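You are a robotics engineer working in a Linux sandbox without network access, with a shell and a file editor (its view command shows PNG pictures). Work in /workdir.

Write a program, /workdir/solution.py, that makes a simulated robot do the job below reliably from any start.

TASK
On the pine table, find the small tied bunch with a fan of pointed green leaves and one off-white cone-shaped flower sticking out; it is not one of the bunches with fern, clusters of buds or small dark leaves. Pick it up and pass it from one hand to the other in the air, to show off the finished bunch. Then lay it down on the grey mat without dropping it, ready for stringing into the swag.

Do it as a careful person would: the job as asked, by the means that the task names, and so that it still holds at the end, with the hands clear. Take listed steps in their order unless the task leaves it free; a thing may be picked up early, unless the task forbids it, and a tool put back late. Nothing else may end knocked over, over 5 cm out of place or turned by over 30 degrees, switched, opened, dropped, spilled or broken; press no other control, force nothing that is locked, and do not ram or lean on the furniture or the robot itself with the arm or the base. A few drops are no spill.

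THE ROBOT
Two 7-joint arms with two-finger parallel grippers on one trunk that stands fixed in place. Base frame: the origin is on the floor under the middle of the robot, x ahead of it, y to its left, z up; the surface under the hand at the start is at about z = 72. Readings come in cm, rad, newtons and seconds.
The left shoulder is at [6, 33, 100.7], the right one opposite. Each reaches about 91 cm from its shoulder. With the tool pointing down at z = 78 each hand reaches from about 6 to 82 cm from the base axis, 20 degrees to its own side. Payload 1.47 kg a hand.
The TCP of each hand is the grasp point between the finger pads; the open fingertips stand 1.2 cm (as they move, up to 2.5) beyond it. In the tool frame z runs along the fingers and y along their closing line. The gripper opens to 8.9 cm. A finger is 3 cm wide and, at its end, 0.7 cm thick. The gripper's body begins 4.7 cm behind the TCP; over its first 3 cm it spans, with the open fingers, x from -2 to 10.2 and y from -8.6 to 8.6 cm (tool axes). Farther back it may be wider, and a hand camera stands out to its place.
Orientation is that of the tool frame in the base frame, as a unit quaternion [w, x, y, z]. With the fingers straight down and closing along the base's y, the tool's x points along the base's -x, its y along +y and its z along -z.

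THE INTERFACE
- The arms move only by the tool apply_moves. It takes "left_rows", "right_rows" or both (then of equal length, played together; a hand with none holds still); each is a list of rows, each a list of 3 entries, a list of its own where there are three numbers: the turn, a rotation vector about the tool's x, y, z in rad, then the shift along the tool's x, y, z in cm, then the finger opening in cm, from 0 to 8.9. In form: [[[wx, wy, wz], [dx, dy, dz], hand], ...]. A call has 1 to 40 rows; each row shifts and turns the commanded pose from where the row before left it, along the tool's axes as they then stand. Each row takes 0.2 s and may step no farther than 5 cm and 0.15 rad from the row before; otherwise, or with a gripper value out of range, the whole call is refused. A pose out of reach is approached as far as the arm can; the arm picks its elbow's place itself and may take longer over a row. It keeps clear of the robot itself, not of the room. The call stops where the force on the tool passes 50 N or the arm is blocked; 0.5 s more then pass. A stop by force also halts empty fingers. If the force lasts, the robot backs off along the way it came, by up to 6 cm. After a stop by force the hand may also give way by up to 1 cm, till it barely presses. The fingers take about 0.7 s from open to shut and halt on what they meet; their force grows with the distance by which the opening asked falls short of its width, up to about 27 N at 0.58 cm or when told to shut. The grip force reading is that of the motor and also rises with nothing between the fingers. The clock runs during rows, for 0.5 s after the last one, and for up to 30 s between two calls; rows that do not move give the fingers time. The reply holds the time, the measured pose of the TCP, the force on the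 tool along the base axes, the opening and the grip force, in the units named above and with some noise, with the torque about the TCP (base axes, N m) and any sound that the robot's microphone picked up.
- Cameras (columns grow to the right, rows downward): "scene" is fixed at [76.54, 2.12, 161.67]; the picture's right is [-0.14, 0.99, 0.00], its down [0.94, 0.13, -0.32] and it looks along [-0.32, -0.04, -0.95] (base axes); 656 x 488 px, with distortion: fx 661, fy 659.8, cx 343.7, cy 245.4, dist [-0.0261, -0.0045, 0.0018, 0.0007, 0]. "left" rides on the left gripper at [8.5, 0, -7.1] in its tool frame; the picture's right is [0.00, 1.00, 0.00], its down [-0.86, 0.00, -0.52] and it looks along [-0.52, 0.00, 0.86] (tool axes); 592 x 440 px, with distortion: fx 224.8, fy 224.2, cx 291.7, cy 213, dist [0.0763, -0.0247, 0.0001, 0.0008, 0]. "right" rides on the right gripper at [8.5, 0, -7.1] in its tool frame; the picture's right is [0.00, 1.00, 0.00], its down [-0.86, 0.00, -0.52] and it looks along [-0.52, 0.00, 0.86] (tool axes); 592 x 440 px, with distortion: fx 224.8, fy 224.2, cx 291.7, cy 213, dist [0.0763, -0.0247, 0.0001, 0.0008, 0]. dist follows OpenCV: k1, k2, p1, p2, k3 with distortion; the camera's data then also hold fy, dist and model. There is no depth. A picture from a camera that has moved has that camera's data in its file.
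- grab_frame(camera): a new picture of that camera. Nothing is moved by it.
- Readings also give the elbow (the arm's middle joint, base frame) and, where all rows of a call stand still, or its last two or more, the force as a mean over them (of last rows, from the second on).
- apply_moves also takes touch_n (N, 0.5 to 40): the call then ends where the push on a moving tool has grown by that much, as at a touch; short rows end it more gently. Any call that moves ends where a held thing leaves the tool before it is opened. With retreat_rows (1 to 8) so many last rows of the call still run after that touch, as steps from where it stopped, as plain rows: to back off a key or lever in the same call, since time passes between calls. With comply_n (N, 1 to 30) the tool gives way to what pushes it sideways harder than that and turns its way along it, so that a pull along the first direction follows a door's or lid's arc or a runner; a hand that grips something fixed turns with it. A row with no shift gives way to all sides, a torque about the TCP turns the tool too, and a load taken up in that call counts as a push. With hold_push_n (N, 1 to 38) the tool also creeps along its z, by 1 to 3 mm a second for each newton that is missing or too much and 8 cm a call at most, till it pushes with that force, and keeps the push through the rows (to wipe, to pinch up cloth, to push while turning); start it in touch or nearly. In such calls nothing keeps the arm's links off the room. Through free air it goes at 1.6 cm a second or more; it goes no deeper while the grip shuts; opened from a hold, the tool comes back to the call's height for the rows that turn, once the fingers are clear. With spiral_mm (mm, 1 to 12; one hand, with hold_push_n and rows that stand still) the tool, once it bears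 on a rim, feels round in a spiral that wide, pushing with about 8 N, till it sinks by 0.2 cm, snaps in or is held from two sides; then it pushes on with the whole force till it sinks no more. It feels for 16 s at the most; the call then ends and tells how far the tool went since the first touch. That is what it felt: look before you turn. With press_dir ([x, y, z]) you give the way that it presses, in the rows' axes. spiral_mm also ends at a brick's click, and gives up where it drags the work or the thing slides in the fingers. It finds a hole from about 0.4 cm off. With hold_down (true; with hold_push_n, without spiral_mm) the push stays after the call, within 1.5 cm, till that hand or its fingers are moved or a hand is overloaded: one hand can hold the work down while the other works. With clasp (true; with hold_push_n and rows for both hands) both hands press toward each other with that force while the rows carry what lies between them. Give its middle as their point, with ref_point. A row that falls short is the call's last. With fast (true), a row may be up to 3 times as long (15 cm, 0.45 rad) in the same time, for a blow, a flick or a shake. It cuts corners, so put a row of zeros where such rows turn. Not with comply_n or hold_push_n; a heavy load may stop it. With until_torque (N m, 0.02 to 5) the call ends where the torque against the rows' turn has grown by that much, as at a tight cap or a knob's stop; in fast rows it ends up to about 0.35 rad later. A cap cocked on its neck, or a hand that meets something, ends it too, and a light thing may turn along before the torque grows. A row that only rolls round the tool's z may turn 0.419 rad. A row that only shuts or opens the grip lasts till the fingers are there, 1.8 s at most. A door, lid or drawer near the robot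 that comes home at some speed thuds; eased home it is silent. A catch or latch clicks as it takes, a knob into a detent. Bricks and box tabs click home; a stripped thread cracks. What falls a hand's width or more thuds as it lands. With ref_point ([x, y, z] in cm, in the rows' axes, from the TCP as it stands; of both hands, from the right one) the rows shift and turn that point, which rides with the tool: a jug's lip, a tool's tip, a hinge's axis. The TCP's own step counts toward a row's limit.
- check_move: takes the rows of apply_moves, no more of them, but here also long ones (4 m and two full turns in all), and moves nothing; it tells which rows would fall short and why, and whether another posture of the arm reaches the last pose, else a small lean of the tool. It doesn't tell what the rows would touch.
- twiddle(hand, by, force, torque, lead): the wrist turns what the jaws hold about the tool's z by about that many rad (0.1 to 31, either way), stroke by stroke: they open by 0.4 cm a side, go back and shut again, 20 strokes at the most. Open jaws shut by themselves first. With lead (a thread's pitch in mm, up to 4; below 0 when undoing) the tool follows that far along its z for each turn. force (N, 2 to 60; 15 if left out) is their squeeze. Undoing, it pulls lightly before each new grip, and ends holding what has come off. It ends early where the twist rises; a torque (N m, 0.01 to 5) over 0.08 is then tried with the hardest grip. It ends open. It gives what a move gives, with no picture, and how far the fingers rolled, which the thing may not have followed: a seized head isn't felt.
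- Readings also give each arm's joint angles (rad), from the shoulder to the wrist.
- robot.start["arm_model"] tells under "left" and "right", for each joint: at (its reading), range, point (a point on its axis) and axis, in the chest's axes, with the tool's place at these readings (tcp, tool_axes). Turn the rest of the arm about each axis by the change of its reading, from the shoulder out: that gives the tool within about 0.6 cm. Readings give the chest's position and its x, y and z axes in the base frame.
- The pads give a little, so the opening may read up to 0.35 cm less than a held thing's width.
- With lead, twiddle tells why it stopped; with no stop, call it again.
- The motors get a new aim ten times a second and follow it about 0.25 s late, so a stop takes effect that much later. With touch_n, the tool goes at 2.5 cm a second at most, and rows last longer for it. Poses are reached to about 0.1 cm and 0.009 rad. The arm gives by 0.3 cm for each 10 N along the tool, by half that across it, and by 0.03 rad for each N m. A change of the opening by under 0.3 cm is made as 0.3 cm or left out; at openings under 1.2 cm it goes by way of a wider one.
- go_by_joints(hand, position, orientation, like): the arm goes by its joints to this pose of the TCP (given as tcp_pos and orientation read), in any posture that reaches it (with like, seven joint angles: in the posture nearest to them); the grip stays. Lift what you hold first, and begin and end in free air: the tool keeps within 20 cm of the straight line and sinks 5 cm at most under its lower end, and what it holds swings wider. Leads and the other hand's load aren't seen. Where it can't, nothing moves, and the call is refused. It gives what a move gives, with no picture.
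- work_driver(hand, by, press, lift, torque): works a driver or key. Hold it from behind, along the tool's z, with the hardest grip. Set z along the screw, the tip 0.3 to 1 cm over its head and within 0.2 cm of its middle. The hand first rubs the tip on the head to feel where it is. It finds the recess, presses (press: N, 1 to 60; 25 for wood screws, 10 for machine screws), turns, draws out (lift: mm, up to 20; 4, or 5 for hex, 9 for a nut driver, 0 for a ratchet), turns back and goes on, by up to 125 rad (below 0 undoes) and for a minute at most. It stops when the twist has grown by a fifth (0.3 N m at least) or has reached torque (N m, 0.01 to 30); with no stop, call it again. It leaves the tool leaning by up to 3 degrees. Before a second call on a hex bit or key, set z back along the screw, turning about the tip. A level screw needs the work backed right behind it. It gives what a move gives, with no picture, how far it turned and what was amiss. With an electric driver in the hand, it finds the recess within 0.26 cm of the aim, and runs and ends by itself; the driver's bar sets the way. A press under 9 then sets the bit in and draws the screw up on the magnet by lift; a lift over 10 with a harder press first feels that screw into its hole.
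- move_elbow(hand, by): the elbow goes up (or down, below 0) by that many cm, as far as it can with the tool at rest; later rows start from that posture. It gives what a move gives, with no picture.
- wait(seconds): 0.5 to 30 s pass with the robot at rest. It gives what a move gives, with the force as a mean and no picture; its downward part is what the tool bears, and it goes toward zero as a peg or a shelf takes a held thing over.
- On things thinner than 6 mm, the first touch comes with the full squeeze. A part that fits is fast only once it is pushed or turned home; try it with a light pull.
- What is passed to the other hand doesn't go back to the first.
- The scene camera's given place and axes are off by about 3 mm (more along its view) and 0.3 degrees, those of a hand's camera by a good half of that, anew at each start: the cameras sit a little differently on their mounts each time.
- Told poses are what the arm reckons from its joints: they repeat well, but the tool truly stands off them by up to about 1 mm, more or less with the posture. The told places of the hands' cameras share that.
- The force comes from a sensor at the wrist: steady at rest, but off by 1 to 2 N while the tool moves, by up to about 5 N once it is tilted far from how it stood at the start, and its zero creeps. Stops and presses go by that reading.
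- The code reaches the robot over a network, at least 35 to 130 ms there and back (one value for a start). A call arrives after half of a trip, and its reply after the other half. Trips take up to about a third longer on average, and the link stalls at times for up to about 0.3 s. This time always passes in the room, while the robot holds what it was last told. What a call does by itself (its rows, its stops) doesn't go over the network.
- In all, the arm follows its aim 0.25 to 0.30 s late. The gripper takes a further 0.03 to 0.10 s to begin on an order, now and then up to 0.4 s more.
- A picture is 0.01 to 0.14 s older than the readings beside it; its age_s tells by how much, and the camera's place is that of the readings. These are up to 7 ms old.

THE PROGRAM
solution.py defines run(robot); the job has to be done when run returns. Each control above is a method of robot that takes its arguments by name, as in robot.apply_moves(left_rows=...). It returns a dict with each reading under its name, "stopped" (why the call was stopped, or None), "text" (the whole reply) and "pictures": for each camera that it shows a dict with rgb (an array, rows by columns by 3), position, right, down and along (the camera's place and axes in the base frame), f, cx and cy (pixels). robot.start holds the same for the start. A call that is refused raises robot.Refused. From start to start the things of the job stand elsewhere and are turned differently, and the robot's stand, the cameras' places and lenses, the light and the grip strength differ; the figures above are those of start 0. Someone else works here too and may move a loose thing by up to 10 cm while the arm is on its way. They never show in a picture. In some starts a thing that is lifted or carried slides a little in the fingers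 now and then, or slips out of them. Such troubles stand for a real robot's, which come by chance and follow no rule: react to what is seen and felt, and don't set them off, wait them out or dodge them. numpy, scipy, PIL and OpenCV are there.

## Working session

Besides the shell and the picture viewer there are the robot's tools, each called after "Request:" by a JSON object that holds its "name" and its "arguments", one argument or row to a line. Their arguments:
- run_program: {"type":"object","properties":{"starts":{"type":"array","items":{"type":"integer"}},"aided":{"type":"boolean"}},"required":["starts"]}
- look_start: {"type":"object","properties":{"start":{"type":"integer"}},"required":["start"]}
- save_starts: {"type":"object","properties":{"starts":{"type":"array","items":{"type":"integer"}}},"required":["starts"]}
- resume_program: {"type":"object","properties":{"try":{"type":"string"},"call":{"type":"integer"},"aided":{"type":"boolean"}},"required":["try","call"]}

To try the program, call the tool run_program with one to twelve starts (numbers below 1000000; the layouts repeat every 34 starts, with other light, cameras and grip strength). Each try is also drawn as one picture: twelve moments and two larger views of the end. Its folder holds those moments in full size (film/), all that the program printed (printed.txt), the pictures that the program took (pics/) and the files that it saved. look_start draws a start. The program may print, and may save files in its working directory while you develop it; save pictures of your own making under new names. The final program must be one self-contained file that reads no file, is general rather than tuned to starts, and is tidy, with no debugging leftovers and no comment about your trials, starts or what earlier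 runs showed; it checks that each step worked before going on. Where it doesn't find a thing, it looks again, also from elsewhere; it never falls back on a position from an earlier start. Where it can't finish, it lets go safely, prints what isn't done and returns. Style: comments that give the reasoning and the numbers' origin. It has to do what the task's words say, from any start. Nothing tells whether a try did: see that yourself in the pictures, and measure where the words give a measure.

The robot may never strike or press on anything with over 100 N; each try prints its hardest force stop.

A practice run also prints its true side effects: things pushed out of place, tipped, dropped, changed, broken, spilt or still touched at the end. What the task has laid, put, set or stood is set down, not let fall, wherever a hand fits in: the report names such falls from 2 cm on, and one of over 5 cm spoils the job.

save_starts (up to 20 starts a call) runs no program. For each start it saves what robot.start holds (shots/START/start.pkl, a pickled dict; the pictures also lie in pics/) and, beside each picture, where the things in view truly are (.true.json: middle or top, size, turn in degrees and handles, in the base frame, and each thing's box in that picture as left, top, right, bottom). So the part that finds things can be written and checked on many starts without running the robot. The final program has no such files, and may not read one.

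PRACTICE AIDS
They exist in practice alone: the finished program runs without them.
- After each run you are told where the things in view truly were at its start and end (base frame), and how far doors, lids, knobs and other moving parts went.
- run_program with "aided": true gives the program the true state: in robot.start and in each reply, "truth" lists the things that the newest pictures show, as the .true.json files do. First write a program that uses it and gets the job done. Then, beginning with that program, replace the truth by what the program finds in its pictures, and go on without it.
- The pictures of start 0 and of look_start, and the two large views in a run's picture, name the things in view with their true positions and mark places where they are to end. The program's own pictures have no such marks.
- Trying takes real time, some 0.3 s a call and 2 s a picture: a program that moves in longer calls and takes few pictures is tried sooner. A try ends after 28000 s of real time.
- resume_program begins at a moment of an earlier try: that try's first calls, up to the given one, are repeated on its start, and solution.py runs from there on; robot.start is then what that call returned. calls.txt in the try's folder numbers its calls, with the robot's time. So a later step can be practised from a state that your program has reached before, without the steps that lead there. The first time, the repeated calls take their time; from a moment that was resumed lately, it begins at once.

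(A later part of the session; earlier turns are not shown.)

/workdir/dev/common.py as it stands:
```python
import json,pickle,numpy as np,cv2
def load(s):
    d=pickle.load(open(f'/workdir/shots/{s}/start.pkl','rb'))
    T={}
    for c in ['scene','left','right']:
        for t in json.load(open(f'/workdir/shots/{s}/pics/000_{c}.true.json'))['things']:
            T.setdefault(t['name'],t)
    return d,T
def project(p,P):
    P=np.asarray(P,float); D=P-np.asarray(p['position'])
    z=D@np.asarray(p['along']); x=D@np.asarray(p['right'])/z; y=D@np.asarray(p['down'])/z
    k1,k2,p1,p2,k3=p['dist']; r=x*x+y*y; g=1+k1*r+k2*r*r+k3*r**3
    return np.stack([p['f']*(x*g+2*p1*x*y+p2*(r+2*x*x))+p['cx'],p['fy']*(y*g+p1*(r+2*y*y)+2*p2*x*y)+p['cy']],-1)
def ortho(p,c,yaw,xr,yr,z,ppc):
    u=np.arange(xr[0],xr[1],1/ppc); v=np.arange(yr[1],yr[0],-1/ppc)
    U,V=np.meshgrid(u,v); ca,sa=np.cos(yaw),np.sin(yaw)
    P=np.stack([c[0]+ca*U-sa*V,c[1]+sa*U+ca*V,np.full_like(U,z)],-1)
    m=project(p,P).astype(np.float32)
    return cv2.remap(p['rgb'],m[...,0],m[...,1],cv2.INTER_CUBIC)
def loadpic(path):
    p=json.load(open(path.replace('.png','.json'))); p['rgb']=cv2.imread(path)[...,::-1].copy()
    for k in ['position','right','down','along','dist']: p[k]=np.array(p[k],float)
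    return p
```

```bash
cd /workdir; mkdir -p src; cat > src/a_geom.py <<'E'
import cv2
import numpy as np
from scipy.spatial.transform import Rotation

HANDS = ("left", "right")
TABLE_Z = 72.0
TIP = 2.48
FINGER_HALF = 1.5
UP = np.array([0.0, 0.0, 1.0])


class Unfinished(Exception):
    pass


class Slipped(Exception):
    pass


def unit(v):
    v = np.asarray(v, float)
    return v / np.linalg.norm(v, axis=-1, keepdims=True)


def pose(shift=(0, 0, 0), turn=(0, 0, 0)):
    T = np.eye(4)
    T[:3, :3] = Rotation.from_rotvec(np.array(turn, float)).as_matrix()
    T[:3, 3] = shift
    return T


def place(T, points):
    return np.asarray(points, float) @ T[:3, :3].T + T[:3, 3]


def inverse(T):
    return np.linalg.inv(T)


def turn_of(T):
    return Rotation.from_matrix(T[:3, :3]).as_rotvec()


def yaw_of(T):
    return np.arctan2(T[1, 0], T[0, 0])


def tilt_of(T):
    return np.arccos(np.clip(T[2, 2], -1, 1))


def wrap(angle):
    return (angle + np.pi) % (2 * np.pi) - np.pi


def raised(T, height):
    return pose(UP * height) @ T


def apart(A, B):
    return np.linalg.norm(A[:3, 3] - B[:3, 3]), np.linalg.norm(turn_of(inverse(A) @ B))


def sweep(start, goal, step, step_turn, pivot=(0, 0, 0), long_way=False):
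    """Poses from start to goal: the tool point `pivot` goes straight, the speed eases in and out."""
    a, b = place(start, pivot), place(goal, pivot)
    change = goal @ inverse(start)
    yaw = np.arctan2(change[1, 0] - change[0, 1], change[0, 0] + change[1, 1])
    tilt = turn_of(pose(turn=-yaw * UP) @ change)
    if long_way:
        yaw -= np.sign(yaw) * 2 * np.pi
    angle = abs(yaw) + np.linalg.norm(tilt)
    length = np.linalg.norm(b - a) + angle * np.linalg.norm(pivot)
    n = int(np.ceil(max(length / step, angle / step_turn, 1)))
    speed = np.minimum(1, np.minimum(np.arange(1, n + 3), np.arange(n + 2, 0, -1)) / 3) if n > 2 else np.ones(n)
    path = []
    for t in np.cumsum(speed) / speed.sum():
        T = pose(turn=t * yaw * UP) @ pose(turn=t * tilt) @ start
        T[:3, 3] = a + t * (b - a) - T[:3, :3] @ pivot
        path.append(T)
    return path


class Arm:
    def __init__(self, start, hand):
        model = start["arm_model"][hand]
        chest = np.eye(4)
        chest[:3, :3], chest[:3, 3] = np.transpose(start["chest axes"]), start["chest position"]
        self.at = np.array(model["at"])
        self.low, self.high = np.transpose(model["range"])
        self.points = place(chest, model["point"])
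        self.axes = unit(np.array(model["axis"]) @ chest[:3, :3].T)
        self.cross = np.array([np.cross(np.eye(3), axis) for axis in self.axes])
        self.tool = chest @ pose(model["tcp"], Rotation.from_matrix(np.transpose(model["tool_axes"])).as_rotvec())
        self.shoulder = self.points[0]

    def forward(self, q):
        angle = (np.asarray(q) - self.at)[:, None, None]
        turns = np.eye(3) + np.sin(angle) * self.cross + (1 - np.cos(angle)) * self.cross @ self.cross
        T, points, axes = np.eye(4), np.empty((7, 3)), np.empty((7, 3))
        for i in range(7):
            points[i], axes[i] = T[:3, :3] @ self.points[i] + T[:3, 3], T[:3, :3] @ self.axes[i]
            T[:3, :3] = T[:3, :3] @ turns[i]
            T[:3, 3] = points[i] - T[:3, :3] @ self.points[i]
        return T @ self.tool, points, axes

    def solve(self, T, swing):
        out = place(T, (0, 0, -20)) - self.shoulder
        q = np.array([np.arctan2(out[1], out[0]) * self.axes[0, 2] - 0.7 * swing, 0.5, swing, 1.8, 0, 0.9, 0])
        now, _, axes = self.forward(q)
        q[6] = np.arctan2(np.cross(now[:3, 0], T[:3, 0]) @ axes[6], now[:3, 0] @ T[:3, 0])
        for _ in range(20):
            now, points, axes = self.forward(q)
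            error = np.r_[(T - now)[:3, 3] / 30, turn_of(T @ now.T * np.pad(np.ones((3, 3)), (0, 1)) if False else T @ inverse(now))]
            if np.abs(error).max() < 3e-3:
                q[6] = wrap(q[6])
                return q
            J = np.vstack([np.cross(axes, now[:3, 3] - points).T / 30, axes.T])
            J[:, 2] = 0
            step = J.T @ np.linalg.solve(J @ J.T + 1e-3 * np.eye(6), error)
            q += step * min(1, 0.5 / np.abs(step).max())
        return None

    def posture(self, T):
        """(strain, joints); strain is inf out of reach."""
        for swing in (0, 0.7, -0.7):
            q = self.solve(T, swing)
            if q is None:
                break
            room = np.minimum(q - self.low, self.high - q)
            if room[6] < 0.12:
                continue
            if room.min() < 0.08 or q[3] < 0.35:
                break
            strain = 4 * max(0, 1.15 - q[3]) ** 2 + 8 * max(0, q[3] - 2.7) ** 2 + 3 * max(0, 0.5 - room[6]) ** 2
            return strain + 4 * max(0, 0.4 - q[5]) ** 2 + 0.3 * abs(swing), q
        return np.inf, None
E
sed -i 's/turn_of(T @ now.T \* np.pad(np.ones((3, 3)), (0, 1)) if False else T @ inverse(now))/turn_of(T @ inverse(now))/' src/a_geom.py
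cat > dev/t2.py <<'E'
exec(open('src/a_geom.py').read())
import sys,time; sys.path.insert(0,'dev')
np.set_printoptions(precision=2,suppress=True,linewidth=160)
from common import load
def grip(site,heading,lean,roll,depth,side=1):
    T=pose(site,heading*UP)@pose(turn=(np.pi,0,0))@pose(turn=(roll,0,0))@pose(turn=(0,-lean,0))
    T=T@pose((0,0,-TIP))
    if side<0: T=T@pose(turn=np.pi*UP)
    return raised(T,-depth)
for s in range(20):
    d,T=load(s); b=T['white hop bunch']; B=pose(b['centre'],np.radians(b['yaw'])*UP)
    t0=time.time(); out=[]
    for h in HANDS:
        a=Arm(d,h); best=[]
        for lean in (15,25,5,-5,-15,-30,-45):
            for roll in (0,10,-10):
                G=B@grip((12.4,-2.3,0.85),-0.05,np.radians(lean),np.radians(roll),0.7)
                st,q=a.posture(G); st=max(st,a.posture(raised(G,10))[0])
                if st<np.inf: best.append((round(st+abs(lean-15)/40+abs(roll)/15,2),lean,roll,q))
        best.sort(key=lambda x:x[0]); out.append((h,best[:1]))
    print(s,out,round(time.time()-t0,2))
E
python dev/t2.py | sed 's/np.float64//g; s/array//g'
```

```text
0 [('left', [((0.15), 15, 0, ([ 0.73,  0.87,  0.  ,  1.48, -0.14,  0.54, -2.75]))]), ('right', [(0.0, 15, 0, ([ 0.4 ,  0.54,  0.  ,  2.03, -0.48,  0.44, -1.87]))])] 0.12
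1 [('left', [((0.27), 15, 0, ([0.66, 0.26, 0.  , 2.53, 0.76, 0.14, 2.01]))]), ('right', [(0.0, 15, 0, ([ 0.94,  0.65,  0.  ,  1.78, -0.32,  0.85, -0.92]))])] 0.07
2 [('left', [(0.0, 15, 0, ([ 0.94,  0.97,  0.  ,  1.26, -0.31,  0.8 , -1.94]))]), ('right', [((0.39), 15, 0, ([ 0.21,  0.31,  0.  ,  2.49, -0.46,  0.09, -2.54]))])] 0.12
3 [('left', [(0.0, 15, 0, ([ 1.05,  0.33,  0.  ,  2.32, -0.43,  0.62, -0.87]))]), ('right', [((0.86), 15, 10, ([ 0.85,  0.19,  0.  ,  2.61, -1.16,  0.18, -2.04]))])] 0.08
4 [('left', []), ('right', [(0.0, 15, 0, ([-0.15,  0.79,  0.  ,  1.55,  0.35,  0.85,  1.28]))])] 0.15
5 [('left', []), ('right', [((0.95), -15, 0, ([ 0.08,  1.15,  0.  ,  0.95, -0.18,  0.82,  0.64]))])] 0.21
6 [('left', [(0.5, -5, 0, ([ 0.86,  0.92,  0.  ,  1.31,  0.07,  0.84, -0.69]))]), ('right', [(0.0, 15, 0, ([0.24, 0.36, 0.  , 2.3 , 0.56, 0.5 , 1.24]))])] 0.09
7 [('left', [((0.39), 15, 0, ([ 1.36,  0.92,  0.  ,  1.38, -0.08,  0.58, -2.9 ]))]), ('right', [((1.98), -30, 0, ([-0.59, -0.1 ,  0.  ,  2.94,  0.41,  0.78, -2.91]))])] 0.17
8 [('left', []), ('right', [((2.78), -45, 0, ([ 0.32,  1.47,  0.  ,  0.58,  0.79,  0.5 , -1.09]))])] 0.25
9 [('left', [((2.4), -30, -10, ([ 0.67,  1.3 ,  0.  ,  0.76, -0.56,  0.74,  1.44]))]), ('right', [((0.52), -5, 0, ([ 0.3 ,  1.02,  0.  ,  1.13,  0.01,  0.9 , -0.07]))])] 0.19
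10 [('left', []), ('right', [((1.16), -30, 0, ([ 0.25,  1.15,  0.  ,  1.06,  0.46,  0.49, -0.79]))])] 0.23
11 [('left', []), ('right', [(0.0, 15, 0, ([-0.58,  0.37,  0.  ,  2.23, -0.01,  0.8 , -0.03]))])] 0.16
12 [('left', [(0.0, 15, 0, ([0.5 , 0.74, 0.  , 1.6 , 0.14, 1.04, 0.41]))]), ('right', [(0.0, 15, 0, ([0.61, 0.89, 0.  , 1.32, 0.16, 1.15, 0.53]))])] 0.06
13 [('left', [((0.11), 15, 0, ([ 0.71,  0.91,  0.  ,  1.4 , -0.15,  0.58, -2.71]))]), ('right', [(0.0, 15, 0, ([ 0.4 ,  0.59,  0.  ,  1.96, -0.44,  0.45, -1.96]))])] 0.13
14 [('left', [((0.04), 15, 0, ([0.61, 0.95, 0.  , 1.33, 0.16, 0.62, 2.64]))]), ('right', [(0.0, 15, 0, ([ 0.47,  0.78,  0.  ,  1.58, -0.37,  0.79, -1.42]))])] 0.11
15 [('left', []), ('right', [((0.75), -5, 0, ([ 0.3 ,  1.11,  0.  ,  0.96,  0.07,  1.01, -0.84]))])] 0.2
16 [('left', [((0.5), -5, 0, ([ 1.13,  1.  ,  0.  ,  1.18,  0.04,  0.88, -0.43]))]), ('right', [((0.12), 15, 0, ([-0.  , -0.01,  0.  ,  2.82,  0.68,  0.42,  0.9 ]))])] 0.12
17 [('left', [((0.29), 5, 0, ([ 0.9 ,  1.02,  0.  ,  1.11, -0.09,  1.04, -1.17]))]), ('right', [((0.08), 15, 0, ([0.32, 0.3 , 0.  , 2.44, 0.72, 0.26, 1.76]))])] 0.08
18 [('left', []), ('right', [((0.85), 15, -10, ([ 0.29,  1.16,  0.  ,  0.95, -0.24,  0.78, -1.8 ]))])] 0.24
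19 [('left', [(0.0, 15, 0, ([ 0.97,  0.92,  0.  ,  1.29, -0.29,  1.03, -1.08]))]), ('right', [((0.2), 15, 0, ([0.43, 0.27, 0.  , 2.51, 0.77, 0.18, 1.9 ]))])] 0.07
```

```bash
cd /workdir; ls; ls dev src runs shots; cat src/a_geom.py
```

```text
dev
pics
runs
shots
solution.py
src
start0
view
dev:
aid.py
common.py
e1.py
e2.py
e3.py
e4.py
e5.py
e6.py
kin.py
lib.py
mont.py
pm.py
t1.py
t2.py
z.py
z2.py

runs:
002_start0
003_start0
004_start0
005_start0
006_start0
007_start0

shots:
0
1
10
11
12
13
14
15
16
17
18
19
2
3
4
5
6
7
8
9

src:
a_geom.py
import cv2
import numpy as np
from scipy.spatial.transform import Rotation

HANDS = ("left", "right")
TABLE_Z = 72.0
TIP = 2.48
FINGER_HALF = 1.5
UP = np.array([0.0, 0.0, 1.0])


class Unfinished(Exception):
    pass


class Slipped(Exception):
    pass


def unit(v):
    v = np.asarray(v, float)
    return v / np.linalg.norm(v, axis=-1, keepdims=True)


def pose(shift=(0, 0, 0), turn=(0, 0, 0)):
    T = np.eye(4)
    T[:3, :3] = Rotation.from_rotvec(np.array(turn, float)).as_matrix()
    T[:3, 3] = shift
    return T


def place(T, points):
    return np.asarray(points, float) @ T[:3, :3].T + T[:3, 3]


def inverse(T):
    return np.linalg.inv(T)


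def turn_of(T):
    return Rotation.from_matrix(T[:3, :3]).as_rotvec()


def yaw_of(T):
    return np.arctan2(T[1, 0], T[0, 0])


def tilt_of(T):
    return np.arccos(np.clip(T[2, 2], -1, 1))


def wrap(angle):
    return (angle + np.pi) % (2 * np.pi) - np.pi


def raised(T, height):
    return pose(UP * height) @ T


def apart(A, B):
    return np.linalg.norm(A[:3, 3] - B[:3, 3]), np.linalg.norm(turn_of(inverse(A) @ B))


def sweep(start, goal, step, step_turn, pivot=(0, 0, 0), long_way=False):
    """Poses from start to goal: the tool point `pivot` goes straight, the speed eases in and out."""
    a, b = place(start, pivot), place(goal, pivot)
    change = goal @ inverse(start)
    yaw = np.arctan2(change[1, 0] - change[0, 1], change[0, 0] + change[1, 1])
    tilt = turn_of(pose(turn=-yaw * UP) @ change)
    if long_way:
        yaw -= np.sign(yaw) * 2 * np.pi
    angle = abs(yaw) + np.linalg.norm(tilt)
    length = np.linalg.norm(b - a) + angle * np.linalg.norm(pivot)
    n = int(np.ceil(max(length / step, angle / step_turn, 1)))
    speed = np.minimum(1, np.minimum(np.arange(1, n + 3), np.arange(n + 2, 0, -1)) / 3) if n > 2 else np.ones(n)
    path = []
    for t in np.cumsum(speed) / speed.sum():
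        T = pose(turn=t * yaw * UP) @ pose(turn=t * tilt) @ start
        T[:3, 3] = a + t * (b - a) - T[:3, :3] @ pivot
        path.append(T)
    return path


class Arm:
    def __init__(self, start, hand):
        model = start["arm_model"][hand]
        chest = np.eye(4)
        chest[:3, :3], chest[:3, 3] = np.transpose(start["chest axes"]), start["chest position"]
        self.at = np.array(model["at"])
        self.low, self.high = np.transpose(model["range"])
        self.points = place(chest, model["point"])
        self.axes = unit(np.array(model["axis"]) @ chest[:3, :3].T)
        self.cross = np.array([np.cross(np.eye(3), axis) for axis in self.axes])
        self.tool = chest @ pose(model["tcp"], Rotation.from_matrix(np.transpose(model["tool_axes"])).as_rotvec())
        self.shoulder = self.points[0]

    def forward(self, q):
        angle = (np.asarray(q) - self.at)[:, None, None]
        turns = np.eye(3) + np.sin(angle) * self.cross + (1 - np.cos(angle)) * self.cross @ self.cross
        T, points, axes = np.eye(4), np.empty((7, 3)), np.empty((7, 3))
        for i in range(7):
            points[i], axes[i] = T[:3, :3] @ self.points[i] + T[:3, 3], T[:3, :3] @ self.axes[i]
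            T[:3, :3] = T[:3, :3] @ turns[i]
            T[:3, 3] = points[i] - T[:3, :3] @ self.points[i]
        return T @ self.tool, points, axes

    def solve(self, T, swing):
        out = place(T, (0, 0, -20)) - self.shoulder
        q = np.array([np.arctan2(out[1], out[0]) * self.axes[0, 2] - 0.7 * swing, 0.5, swing, 1.8, 0, 0.9, 0])
        now, _, axes = self.forward(q)
        q[6] = np.arctan2(np.cross(now[:3, 0], T[:3, 0]) @ axes[6], now[:3, 0] @ T[:3, 0])
        for _ in range(20):
            now, points, axes = self.forward(q)
            error = np.r_[(T - now)[:3, 3] / 30, turn_of(T @ inverse(now))]
            if np.abs(error).max() < 3e-3:
                q[6] = wrap(q[6])
                return q
            J = np.vstack([np.cross(axes, now[:3, 3] - points).T / 30, axes.T])
            J[:, 2] = 0
            step = J.T @ np.linalg.solve(J @ J.T + 1e-3 * np.eye(6), error)
            q += step * min(1, 0.5 / np.abs(step).max())
        return None

    def posture(self, T):
        """(strain, joints); strain is inf out of reach."""
        for swing in (0, 0.7, -0.7):
            q = self.solve(T, swing)
            if q is None:
                break
            room = np.minimum(q - self.low, self.high - q)
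            if room[6] < 0.12:
                continue
            if room.min() < 0.08 or q[3] < 0.35:
                break
            strain = 4 * max(0, 1.15 - q[3]) ** 2 + 8 * max(0, q[3] - 2.7) ** 2 + 3 * max(0, 0.5 - room[6]) ** 2
            return strain + 4 * max(0, 0.4 - q[5]) ** 2 + 0.3 * abs(swing), q
        return np.inf, None
```

```bash
cd /workdir; cat dev/common.py dev/lib.py dev/aid.py dev/t2.py; cat dev/mont.py dev/pm.py
```

```text
import json,pickle,numpy as np,cv2
def load(s):
    d=pickle.load(open(f'/workdir/shots/{s}/start.pkl','rb'))
    T={}
    for c in ['scene','left','right']:
        for t in json.load(open(f'/workdir/shots/{s}/pics/000_{c}.true.json'))['things']:
            T.setdefault(t['name'],t)
    return d,T
def project(p,P):
    P=np.asarray(P,float); D=P-np.asarray(p['position'])
    z=D@np.asarray(p['along']); x=D@np.asarray(p['right'])/z; y=D@np.asarray(p['down'])/z
    k1,k2,p1,p2,k3=p['dist']; r=x*x+y*y; g=1+k1*r+k2*r*r+k3*r**3
    return np.stack([p['f']*(x*g+2*p1*x*y+p2*(r+2*x*x))+p['cx'],p['fy']*(y*g+p1*(r+2*y*y)+2*p2*x*y)+p['cy']],-1)
def ortho(p,c,yaw,xr,yr,z,ppc):
    u=np.arange(xr[0],xr[1],1/ppc); v=np.arange(yr[1],yr[0],-1/ppc)
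    U,V=np.meshgrid(u,v); ca,sa=np.cos(yaw),np.sin(yaw)
    P=np.stack([c[0]+ca*U-sa*V,c[1]+sa*U+ca*V,np.full_like(U,z)],-1)
    m=project(p,P).astype(np.float32)
    return cv2.remap(p['rgb'],m[...,0],m[...,1],cv2.INTER_CUBIC)
def loadpic(path):
    p=json.load(open(path.replace('.png','.json'))); p['rgb']=cv2.imread(path)[...,::-1].copy()
    for k in ['position','right','down','along','dist']: p[k]=np.array(p[k],float)
    return p
import numpy as np, cv2, pickle
from scipy.spatial.transform import Rotation as Rot
np.set_printoptions(precision=2,suppress=True,linewidth=160)
def unit(v):
    v=np.asarray(v,float); return v/np.linalg.norm(v)
def Rz(a): return Rot.from_rotvec([0,0,a]).as_matrix()
def Rv(v): return Rot.from_rotvec(v).as_matrix()
def frame(z,y):
    z=unit(z); y=np.asarray(y,float); y=unit(y-z*(y@z)); return np.stack([np.cross(y,z),y,z],1)
def quat(R):
    q=Rot.from_matrix(R).as_quat(); return [float(q[3]),*map(float,q[:3])]
DOWN=np.diag([-1.,1,-1])
class Bot:
    def __init__(s,robot):
        s.r=robot; s.last=robot.start; s.open={h:min(8.9,robot.start[h+'_opening']) for h in('left','right')}; s.truth={}; s.note(robot.start)
    def note(s,rep):
        s.last={**s.last,**rep}
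        tr=rep.get('truth')
        if tr:
            if isinstance(tr,dict): tr=tr.get('things',tr)
            try:
                for t in tr: s.truth[t['name']]=t
            except Exception as e: print('truth?',tr)
        return rep
    def pose(s,h):
        q=s.last[h+'_orientation']; return np.array(s.last[h+'_tcp_pos'],float),Rot.from_quat([*q[1:],q[0]]).as_matrix()
    def rows(s,h,p,R,n,op):
        p0,R0=s.pose(h); w=Rot.from_matrix(R0.T@R).as_rotvec(); out=[]
        for i in range(n):
            Ri=R0@Rv(w*i/n); out.append([list(map(float,w/n)),list(map(float,Ri.T@(p-p0)/n)),float(op)])
        return out
    def move(s,goals,step=3.,turn=0.12,**kw):
        n=1
        for h,(p,R) in goals.items():
            p0,R0=s.pose(h); n=max(n,int(np.ceil(np.linalg.norm(p-p0)/step)),int(np.ceil(Rot.from_matrix(R0.T@R).magnitude()/turn)))
        rows={h+'_rows':s.rows(h,np.array(p,float),R,n,s.open[h]) for h,(p,R) in goals.items()}
        for i in range(0,n,40):
            rep=s.note(s.r.apply_moves(**{k:v[i:i+40] for k,v in rows.items()},**kw))
            if rep['stopped']: print('STOP',rep['stopped']); break
        for h,(p,R) in goals.items():
            p0,R0=s.pose(h); print('  move',h,np.array(p),'err',p0-p,round(Rot.from_matrix(R0.T@R).magnitude(),3),'F',rep[h+'_wrist_force'],'t',rep['time'])
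        return rep
    def grip(s,h,op,n=1):
        s.open[h]=op
        rep=s.note(s.r.apply_moves(**{h+'_rows':[[[0,0,0],[0,0,0],op]]*n}))
        print('  grip',h,op,'->',rep[h+'_opening'],rep[h+'_gripper_force'],rep['stopped'],'F',rep[h+'_wrist_force'],rep[h+'_wrist_torque'])
        return rep
    def look(s,c):
        rep=s.note(s.r.grab_frame(camera=c)); return rep['pictures'][c]
    def show(s):
        for n,t in s.truth.items():
            if 'white hop' in n: print('     ',n[:14],{k:v for k,v in t.items() if k in('centre','yaw','tilt','now','pivot','axis','foot_top_z')})
def lookpose(target,cam_from,up_hint):
    """tool pose so that the camera stands at cam_from and looks at target"""
    a=unit(np.array(target)-cam_from); r=unit(np.cross(a,up_hint)); d=np.cross(a,r)
    C=np.stack([r,d,a],1); Ct=np.array([[0,1,0],[-0.855,0,-0.5186],[-0.5186,0,0.855]]).T
    R=C@Ct.T; R=Rot.from_matrix(R).as_matrix()
    return np.array(cam_from)-R@np.array([8.5,0,-7.1]),R
def go(b,h,p,R,like=None):
    kw={} if like is None else dict(like=list(map(float,like)))
    rep=b.note(b.r.go_by_joints(hand=h,position=list(map(float,p)),orientation=quat(R),**kw))
    p0,R0=b.pose(h); print('  go',h,np.array(p),'err',p0-p,rep[h+'_joint angles'],rep['stopped'],rep['time'])
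AX={'white hop spray':[-0.195,-0.974,0.],'willow leaf spray':[-0.849,-0.534,0],'main spray':[-0.82,-0.576,0]}
def bunch(b):
    t=b.truth['white hop bunch']; A=[];W=[]
    for k,v in AX.items():
        u=b.truth.get(k+' of the white hop bunch')
        if u: A.append(unit(np.add(v,[0,0,-0.02]))); W.append(unit(u['axis']))
    R=Rot.align_vectors(W,A)[0].as_matrix()
    return np.array(t['centre']),R
def say(b):
    c,B=bunch(b); e=Rot.from_matrix(B@Rz(np.radians(-35))).as_euler('ZYX',degrees=True)
    print('     bunch',c,'stem yaw/pitch/roll',e,[b.truth[k+' of the white hop bunch']['now'] for k in AX])

SITE={'tie':(np.array([-0.15,0.35,0]),145.),'cone':(np.array([12.4,-2.3,0.85]),-3.)}
def grasp(site,lean,depth,side=1,roll=0):
    s,ang=SITE[site]; l=np.radians(lean)
    o=Rz(np.radians(ang))@[1,0,0]; R=np.stack([side*o,np.cross([0,0,-1],side*o),[0,0,-1]],1)@Rv([np.radians(roll),0,0])@Rv([0,-side*l,0])
    return s-o*0.75*l+[0,0,1.5*np.sin(abs(l))-depth]-R[:,2]*2.48,R
LOG=[]
def snap(b,c,tag=''):
    p=b.look(c); LOG.append(dict(pic=p,cam=c,tag=tag,state={k:v for k,v in b.last.items() if k.startswith(('left_','right_'))},truth=dict(b.truth),pose=bunch(b)))
    pickle.dump(LOG,open('log.pkl','wb'))
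exec(open('src/a_geom.py').read())
import sys,time; sys.path.insert(0,'dev')
np.set_printoptions(precision=2,suppress=True,linewidth=160)
from common import load
def grip(site,heading,lean,roll,depth,side=1):
    T=pose(site,heading*UP)@pose(turn=(np.pi,0,0))@pose(turn=(roll,0,0))@pose(turn=(0,-lean,0))
    T=T@pose((0,0,-TIP))
    if side<0: T=T@pose(turn=np.pi*UP)
    return raised(T,-depth)
for s in range(20):
    d,T=load(s); b=T['white hop bunch']; B=pose(b['centre'],np.radians(b['yaw'])*UP)
    t0=time.time(); out=[]
    for h in HANDS:
        a=Arm(d,h); best=[]
        for lean in (15,25,5,-5,-15,-30,-45):
            for roll in (0,10,-10):
                G=B@grip((12.4,-2.3,0.85),-0.05,np.radians(lean),np.radians(roll),0.7)
                st,q=a.posture(G); st=max(st,a.posture(raised(G,10))[0])
                if st<np.inf: best.append((round(st+abs(lean-15)/40+abs(roll)/15,2),lean,roll,q))
        best.sort(key=lambda x:x[0]); out.append((h,best[:1]))
    print(s,out,round(time.time()-t0,2))
import sys,pickle,numpy as np,cv2
def mont(ims,cols,scale=1):
    h=max(i.shape[0] for i in ims); w=max(i.shape[1] for i in ims)
    rows=(len(ims)+cols-1)//cols
    M=np.zeros((rows*h,cols*w,3),np.uint8)
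    for k,i in enumerate(ims):
        M[(k//cols)*h:(k//cols)*h+i.shape[0],(k%cols)*w:(k%cols)*w+i.shape[1]]=i
    if scale!=1: M=cv2.resize(M,None,fx=scale,fy=scale,interpolation=cv2.INTER_AREA)
    return M
if __name__=='__main__':
    cam=sys.argv[1]; ss=list(map(int,sys.argv[3:]))
    ims=[]
    for s in ss:
        d=pickle.load(open(f'shots/{s}/start.pkl','rb'))
        im=d['pictures'][cam]['rgb'][...,::-1].copy()
        cv2.putText(im,str(s),(5,25),0,0.9,(0,0,255),2); ims.append(im)
    cv2.imwrite(sys.argv[2],mont(ims,3))
import sys,glob,cv2; sys.path.insert(0,'/workdir/dev')
from mont import mont
fs=sys.argv[3:]; ims=[]
for f in fs:
    im=cv2.imread(f); cv2.putText(im,'/'.join(f.split('/')[-3::2]),(5,20),0,0.6,(0,0,255),2); ims.append(im)
cv2.imwrite(sys.argv[1],mont(ims,int(sys.argv[2])))
```

```bash
cd /workdir; python dev/mont.py scene view/m1.png 0 1 2 3 4 5 6 7 8; python dev/mont.py scene view/m2.png 9 10 11 12 13 14 15 16 17; cat dev/e4.py; python - <<'E'
import sys; sys.path.insert(0,'dev')
from common import *
d,T=load(0)
for k,v in T.items(): print(k,v)
for s in range(20):
    d,T=load(s); b=T['white hop bunch']; m=[v for k,v in T.items() if 'mat' in k][0]
    print(s,b['centre'],b['yaw'],m['centre'],m.get('yaw'))
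E
```

```text
def run(robot):
    b=Bot(robot); A={h:Arm(robot.start,h) for h in('left','right')}
    c,B=bunch(b); say(b)
    first,second=ORDER
    g,G=grasp(first,15,depth=1.1 if first=='cone' else 0.38); p,R=c+B@g,B@G
    b.grip('right',8.9)
    pl=c+B@[6,-3.5,13]+R[:,0]*0
    go(b,'right',pl,R,A['right'].ik(pl,R)); snap(b,'right','look')
    b.open['right']=5 if first=='cone' else 3.2
    b.move({'right':(p+[0,0,4],R)}); snap(b,'right','pre'); b.move({'right':(p,R)},step=0.5,touch_n=4)
    b.grip('right',0,2); say(b)
    b.move({'right':(p+[0,0,11],R)},step=1.5); say(b)
    BH=Rz(np.radians(-80 if first=='cone' else 110)); cH=np.array([56,5,84])-BH@[6,-1,0]
    c,B=bunch(b); p,R=b.pose('right'); g,G=B.T@(p-c),B.T@R
    pH,RH=cH+BH@g,BH@G
    go(b,'right',pH,RH,A['right'].ik(pH,RH)); say(b)
    c,B=bunch(b)
    b.grip('left',4 if second=='tie' else 6)
    g,G=grasp(second,30,1.0,-1); p,R=c+B@g,B@G
    pre=p-R[:,2]*7+[0,0,3]
    go(b,'left',pre,R,A['left'].ik(pre,R)); snap(b,'left','A')
    for l2 in [0,10,15,20,25,30]:
        g2,G2=grasp(second,l2,1.0,-1); print(l2,robot.check_move(left_rows=b.rows('left',c+B@g2,B@G2,8,4))['text'])
    for s in (-1,1):
        b.move({'left':(pre+R[:,1]*7*s,R)}); snap(b,'left','A2')
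    b.move({'left':(p-R[:,2]*4,R)}); snap(b,'left','B')
    b.move({'left':(p,R)},step=1); snap(b,'left','C'); b.look('scene')
    b.grip('left',0,2); say(b); print(b.last['right_wrist_force'],b.last['right_opening'])
    b.grip('right',5 if first=='cone' else 3.2,2); say(b)
    pr,Rr=b.pose('right'); b.move({'right':(pr-Rr[:,2]*8+Rr[:,0]*4,Rr)},step=1.5); say(b); snap(b,'left','held')
    m=np.array(b.truth['silicone glue mat']['centre']); c,B=bunch(b)
    d=m-(c+B@[6.2,-3.3,0]); d[2]=0
    b.move({'left':(p+d,R)},step=2); snap(b,'left','overmat')
    b.move({'left':(p+d-[0,0,7],R)},step=2)
    b.move({'left':(p+d-[0,0,13],R)},step=0.2,touch_n=1.2); say(b)
    pr,Rr=b.pose('left'); b.move({'left':(pr+[0,0,0.35],Rr)}); say(b)
    b.grip('left',3 if second=='tie' else 5,2); say(b)
    pr,Rr=b.pose('left'); b.move({'left':(pr+[0,0,12],Rr)},step=1.5); say(b); snap(b,'left','end')
white hop bunch {'name': 'white hop bunch', 'centre': [69.0, -19.9, 72.5], 'size': [3.4, 3.0, 1.0], 'yaw': 157.0, 'tilt': 1, 'foot_top_z': [72.0, 73.0], 'box': [172, 378, 199, 400]}
silicone glue mat {'name': 'silicone glue mat', 'centre': [54.5, 19.1, 72.6], 'size': [20.0, 22.0, 0.2], 'yaw': 135.0, 'tilt': 3, 'foot_top_z': [72.0, 73.3], 'box': [383, 222, 601, 433]}
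white hop spray of the white hop bunch {'name': 'white hop spray of the white hop bunch', 'centre': [61.5, -14.6, 73.2], 'moves': 'turns', 'axis': [0.56, 0.82, -0.02], 'pivot': [68.2, -19.1, 72.5], 'now': -1.1, 'shut_open': [0.0, 30.0], 'box': [196, 301, 268, 382]}
short piece of twine {'name': 'short piece of twine', 'centre': [51.2, -7.3, 72.1], 'corners': [[49.8, -10.8, 72.1], [56.4, -5.6, 72.1], [55.5, 0.0, 72.1], [42.2, -9.1, 72.1]], 'top_z': 72.1, 'box': [279, 212, 351, 312]}
willow leaf spray of the white hop bunch {'name': 'willow leaf spray of the white hop bunch', 'centre': [67.5, -14.1, 73.0], 'moves': 'turns', 'axis': [0.99, 0.16, -0.02], 'pivot': [68.2, -19.1, 72.5], 'now': 0.1, 'shut_open': [0.0, 30.0], 'box': [195, 356, 281, 415]}
main spray of the white hop bunch {'name': 'main spray of the white hop bunch', 'centre': [68.2, -14.3, 72.4], 'moves': 'turns', 'axis': [0.98, 0.21, -0.02], 'pivot': [68.2, -19.1, 72.5], 'now': 0.4, 'shut_open': [0.0, 30.0], 'box': [199, 372, 274, 423]}
short fern sprig {'name': 'short fern sprig', 'centre': [67.2, -3.5, 72.2], 'size': [3.2, 7.2, 0.5], 'yaw': 135.0, 'tilt': 3, 'foot_top_z': [71.7, 72.7], 'box': [296, 366, 322, 420]}
dark eucalyptus bunch {'name': 'dark eucalyptus bunch', 'centre': [66.8, 25.0, 73.4], 'size': [7.1, 12.5, 2.8], 'yaw': 135.0, 'tilt': 0, 'foot_top_z': [72.0, 74.8], 'box': [506, 406, 576, 473]}
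dark eucalyptus spray of the dark eucalyptus bunch {'name': 'dark eucalyptus spray of the dark eucalyptus bunch', 'centre': [70.1, 28.1, 73.6], 'moves': 'turns', 'axis': [0.84, -0.54, 0.0], 'pivot': [66.3, 23.6, 72.6], 'now': -2.0, 'shut_open': [0.0, 30.0], 'box': [518, 410, 605, 504]}
twine offcut {'name': 'twine offcut', 'centre': [78.1, -6.7, 72.1], 'corners': [[75.3, -6.1, 72.1], [80.6, -7.9, 72.1], [80.6, -7.9, 72.1], [75.3, -6.1, 72.1]], 'top_z': 72.1, 'box': [262, 452, 284, 494]}
wire nippers {'name': 'wire nippers', 'centre': [84.0, -29.1, 72.5], 'size': [11.7, 4.1, 1.4], 'yaw': 108.0, 'tilt': 0, 'foot_top_z': [71.8, 73.2], 'box': [45, 483, 140, 504]}
main spray of the dark eucalyptus bunch {'name': 'main spray of the dark eucalyptus bunch', 'centre': [72.3, 30.5, 72.9], 'moves': 'turns', 'axis': [0.68, -0.73, 0.0], 'pivot': [69.8, 28.4, 72.9], 'now': -0.0, 'shut_open': [0.0, 30.0], 'box': [543, 442, 607, 504]}
0 [69.0, -19.9, 72.5] 157.0 [54.5, 19.1, 72.6] 135.0
1 [46.9, -3.3, 72.5] 123.0 [61.6, 19.1, 72.6] 135.0
2 [63.3, -22.3, 72.5] -174.0 [58.0, 15.6, 72.6] 135.0
3 [40.0, 6.8, 72.5] -128.0 [54.5, 26.2, 72.6] 135.0
4 [70.6, -24.6, 72.5] -93.0 [58.0, 22.6, 72.6] 135.0
5 [71.3, -22.8, 72.5] -23.0 [58.0, 8.5, 72.6] 135.0
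6 [50.5, -6.4, 72.5] -83.0 [61.6, 12.0, 72.6] 135.0
7 [24.5, -48.9, 72.5] 115.0 [52.1, -20.0, 72.6] 90.0
8 [76.3, -9.4, 72.5] 50.0 [54.5, 26.2, 72.6] 135.0
9 [61.0, -14.9, 72.5] 24.0 [54.5, 19.1, 72.6] 135.0
10 [72.0, -17.4, 72.5] 42.0 [61.6, 19.1, 72.6] 135.0
11 [29.7, -47.1, 72.5] -28.0 [52.0, -20.0, 72.6] 90.0
12 [40.4, 6.1, 72.5] 3.0 [54.5, 26.2, 72.6] 135.0
13 [71.2, -18.9, 72.5] 160.0 [54.5, 26.2, 72.6] 135.0
14 [69.2, -21.0, 72.5] 126.0 [58.0, 22.6, 72.6] 135.0
15 [66.8, -20.8, 72.5] 66.0 [58.0, 22.6, 72.6] 135.0
16 [36.4, -17.8, 72.5] -85.0 [52.0, 15.0, 72.6] 90.0
17 [57.3, -9.3, 72.5] -119.0 [68.6, 12.0, 72.6] 135.0
18 [87.1, -24.7, 72.5] 133.0 [65.1, 15.6, 72.6] 135.0
19 [55.5, -7.4, 72.5] -124.0 [68.6, 12.0, 72.6] 135.0
```

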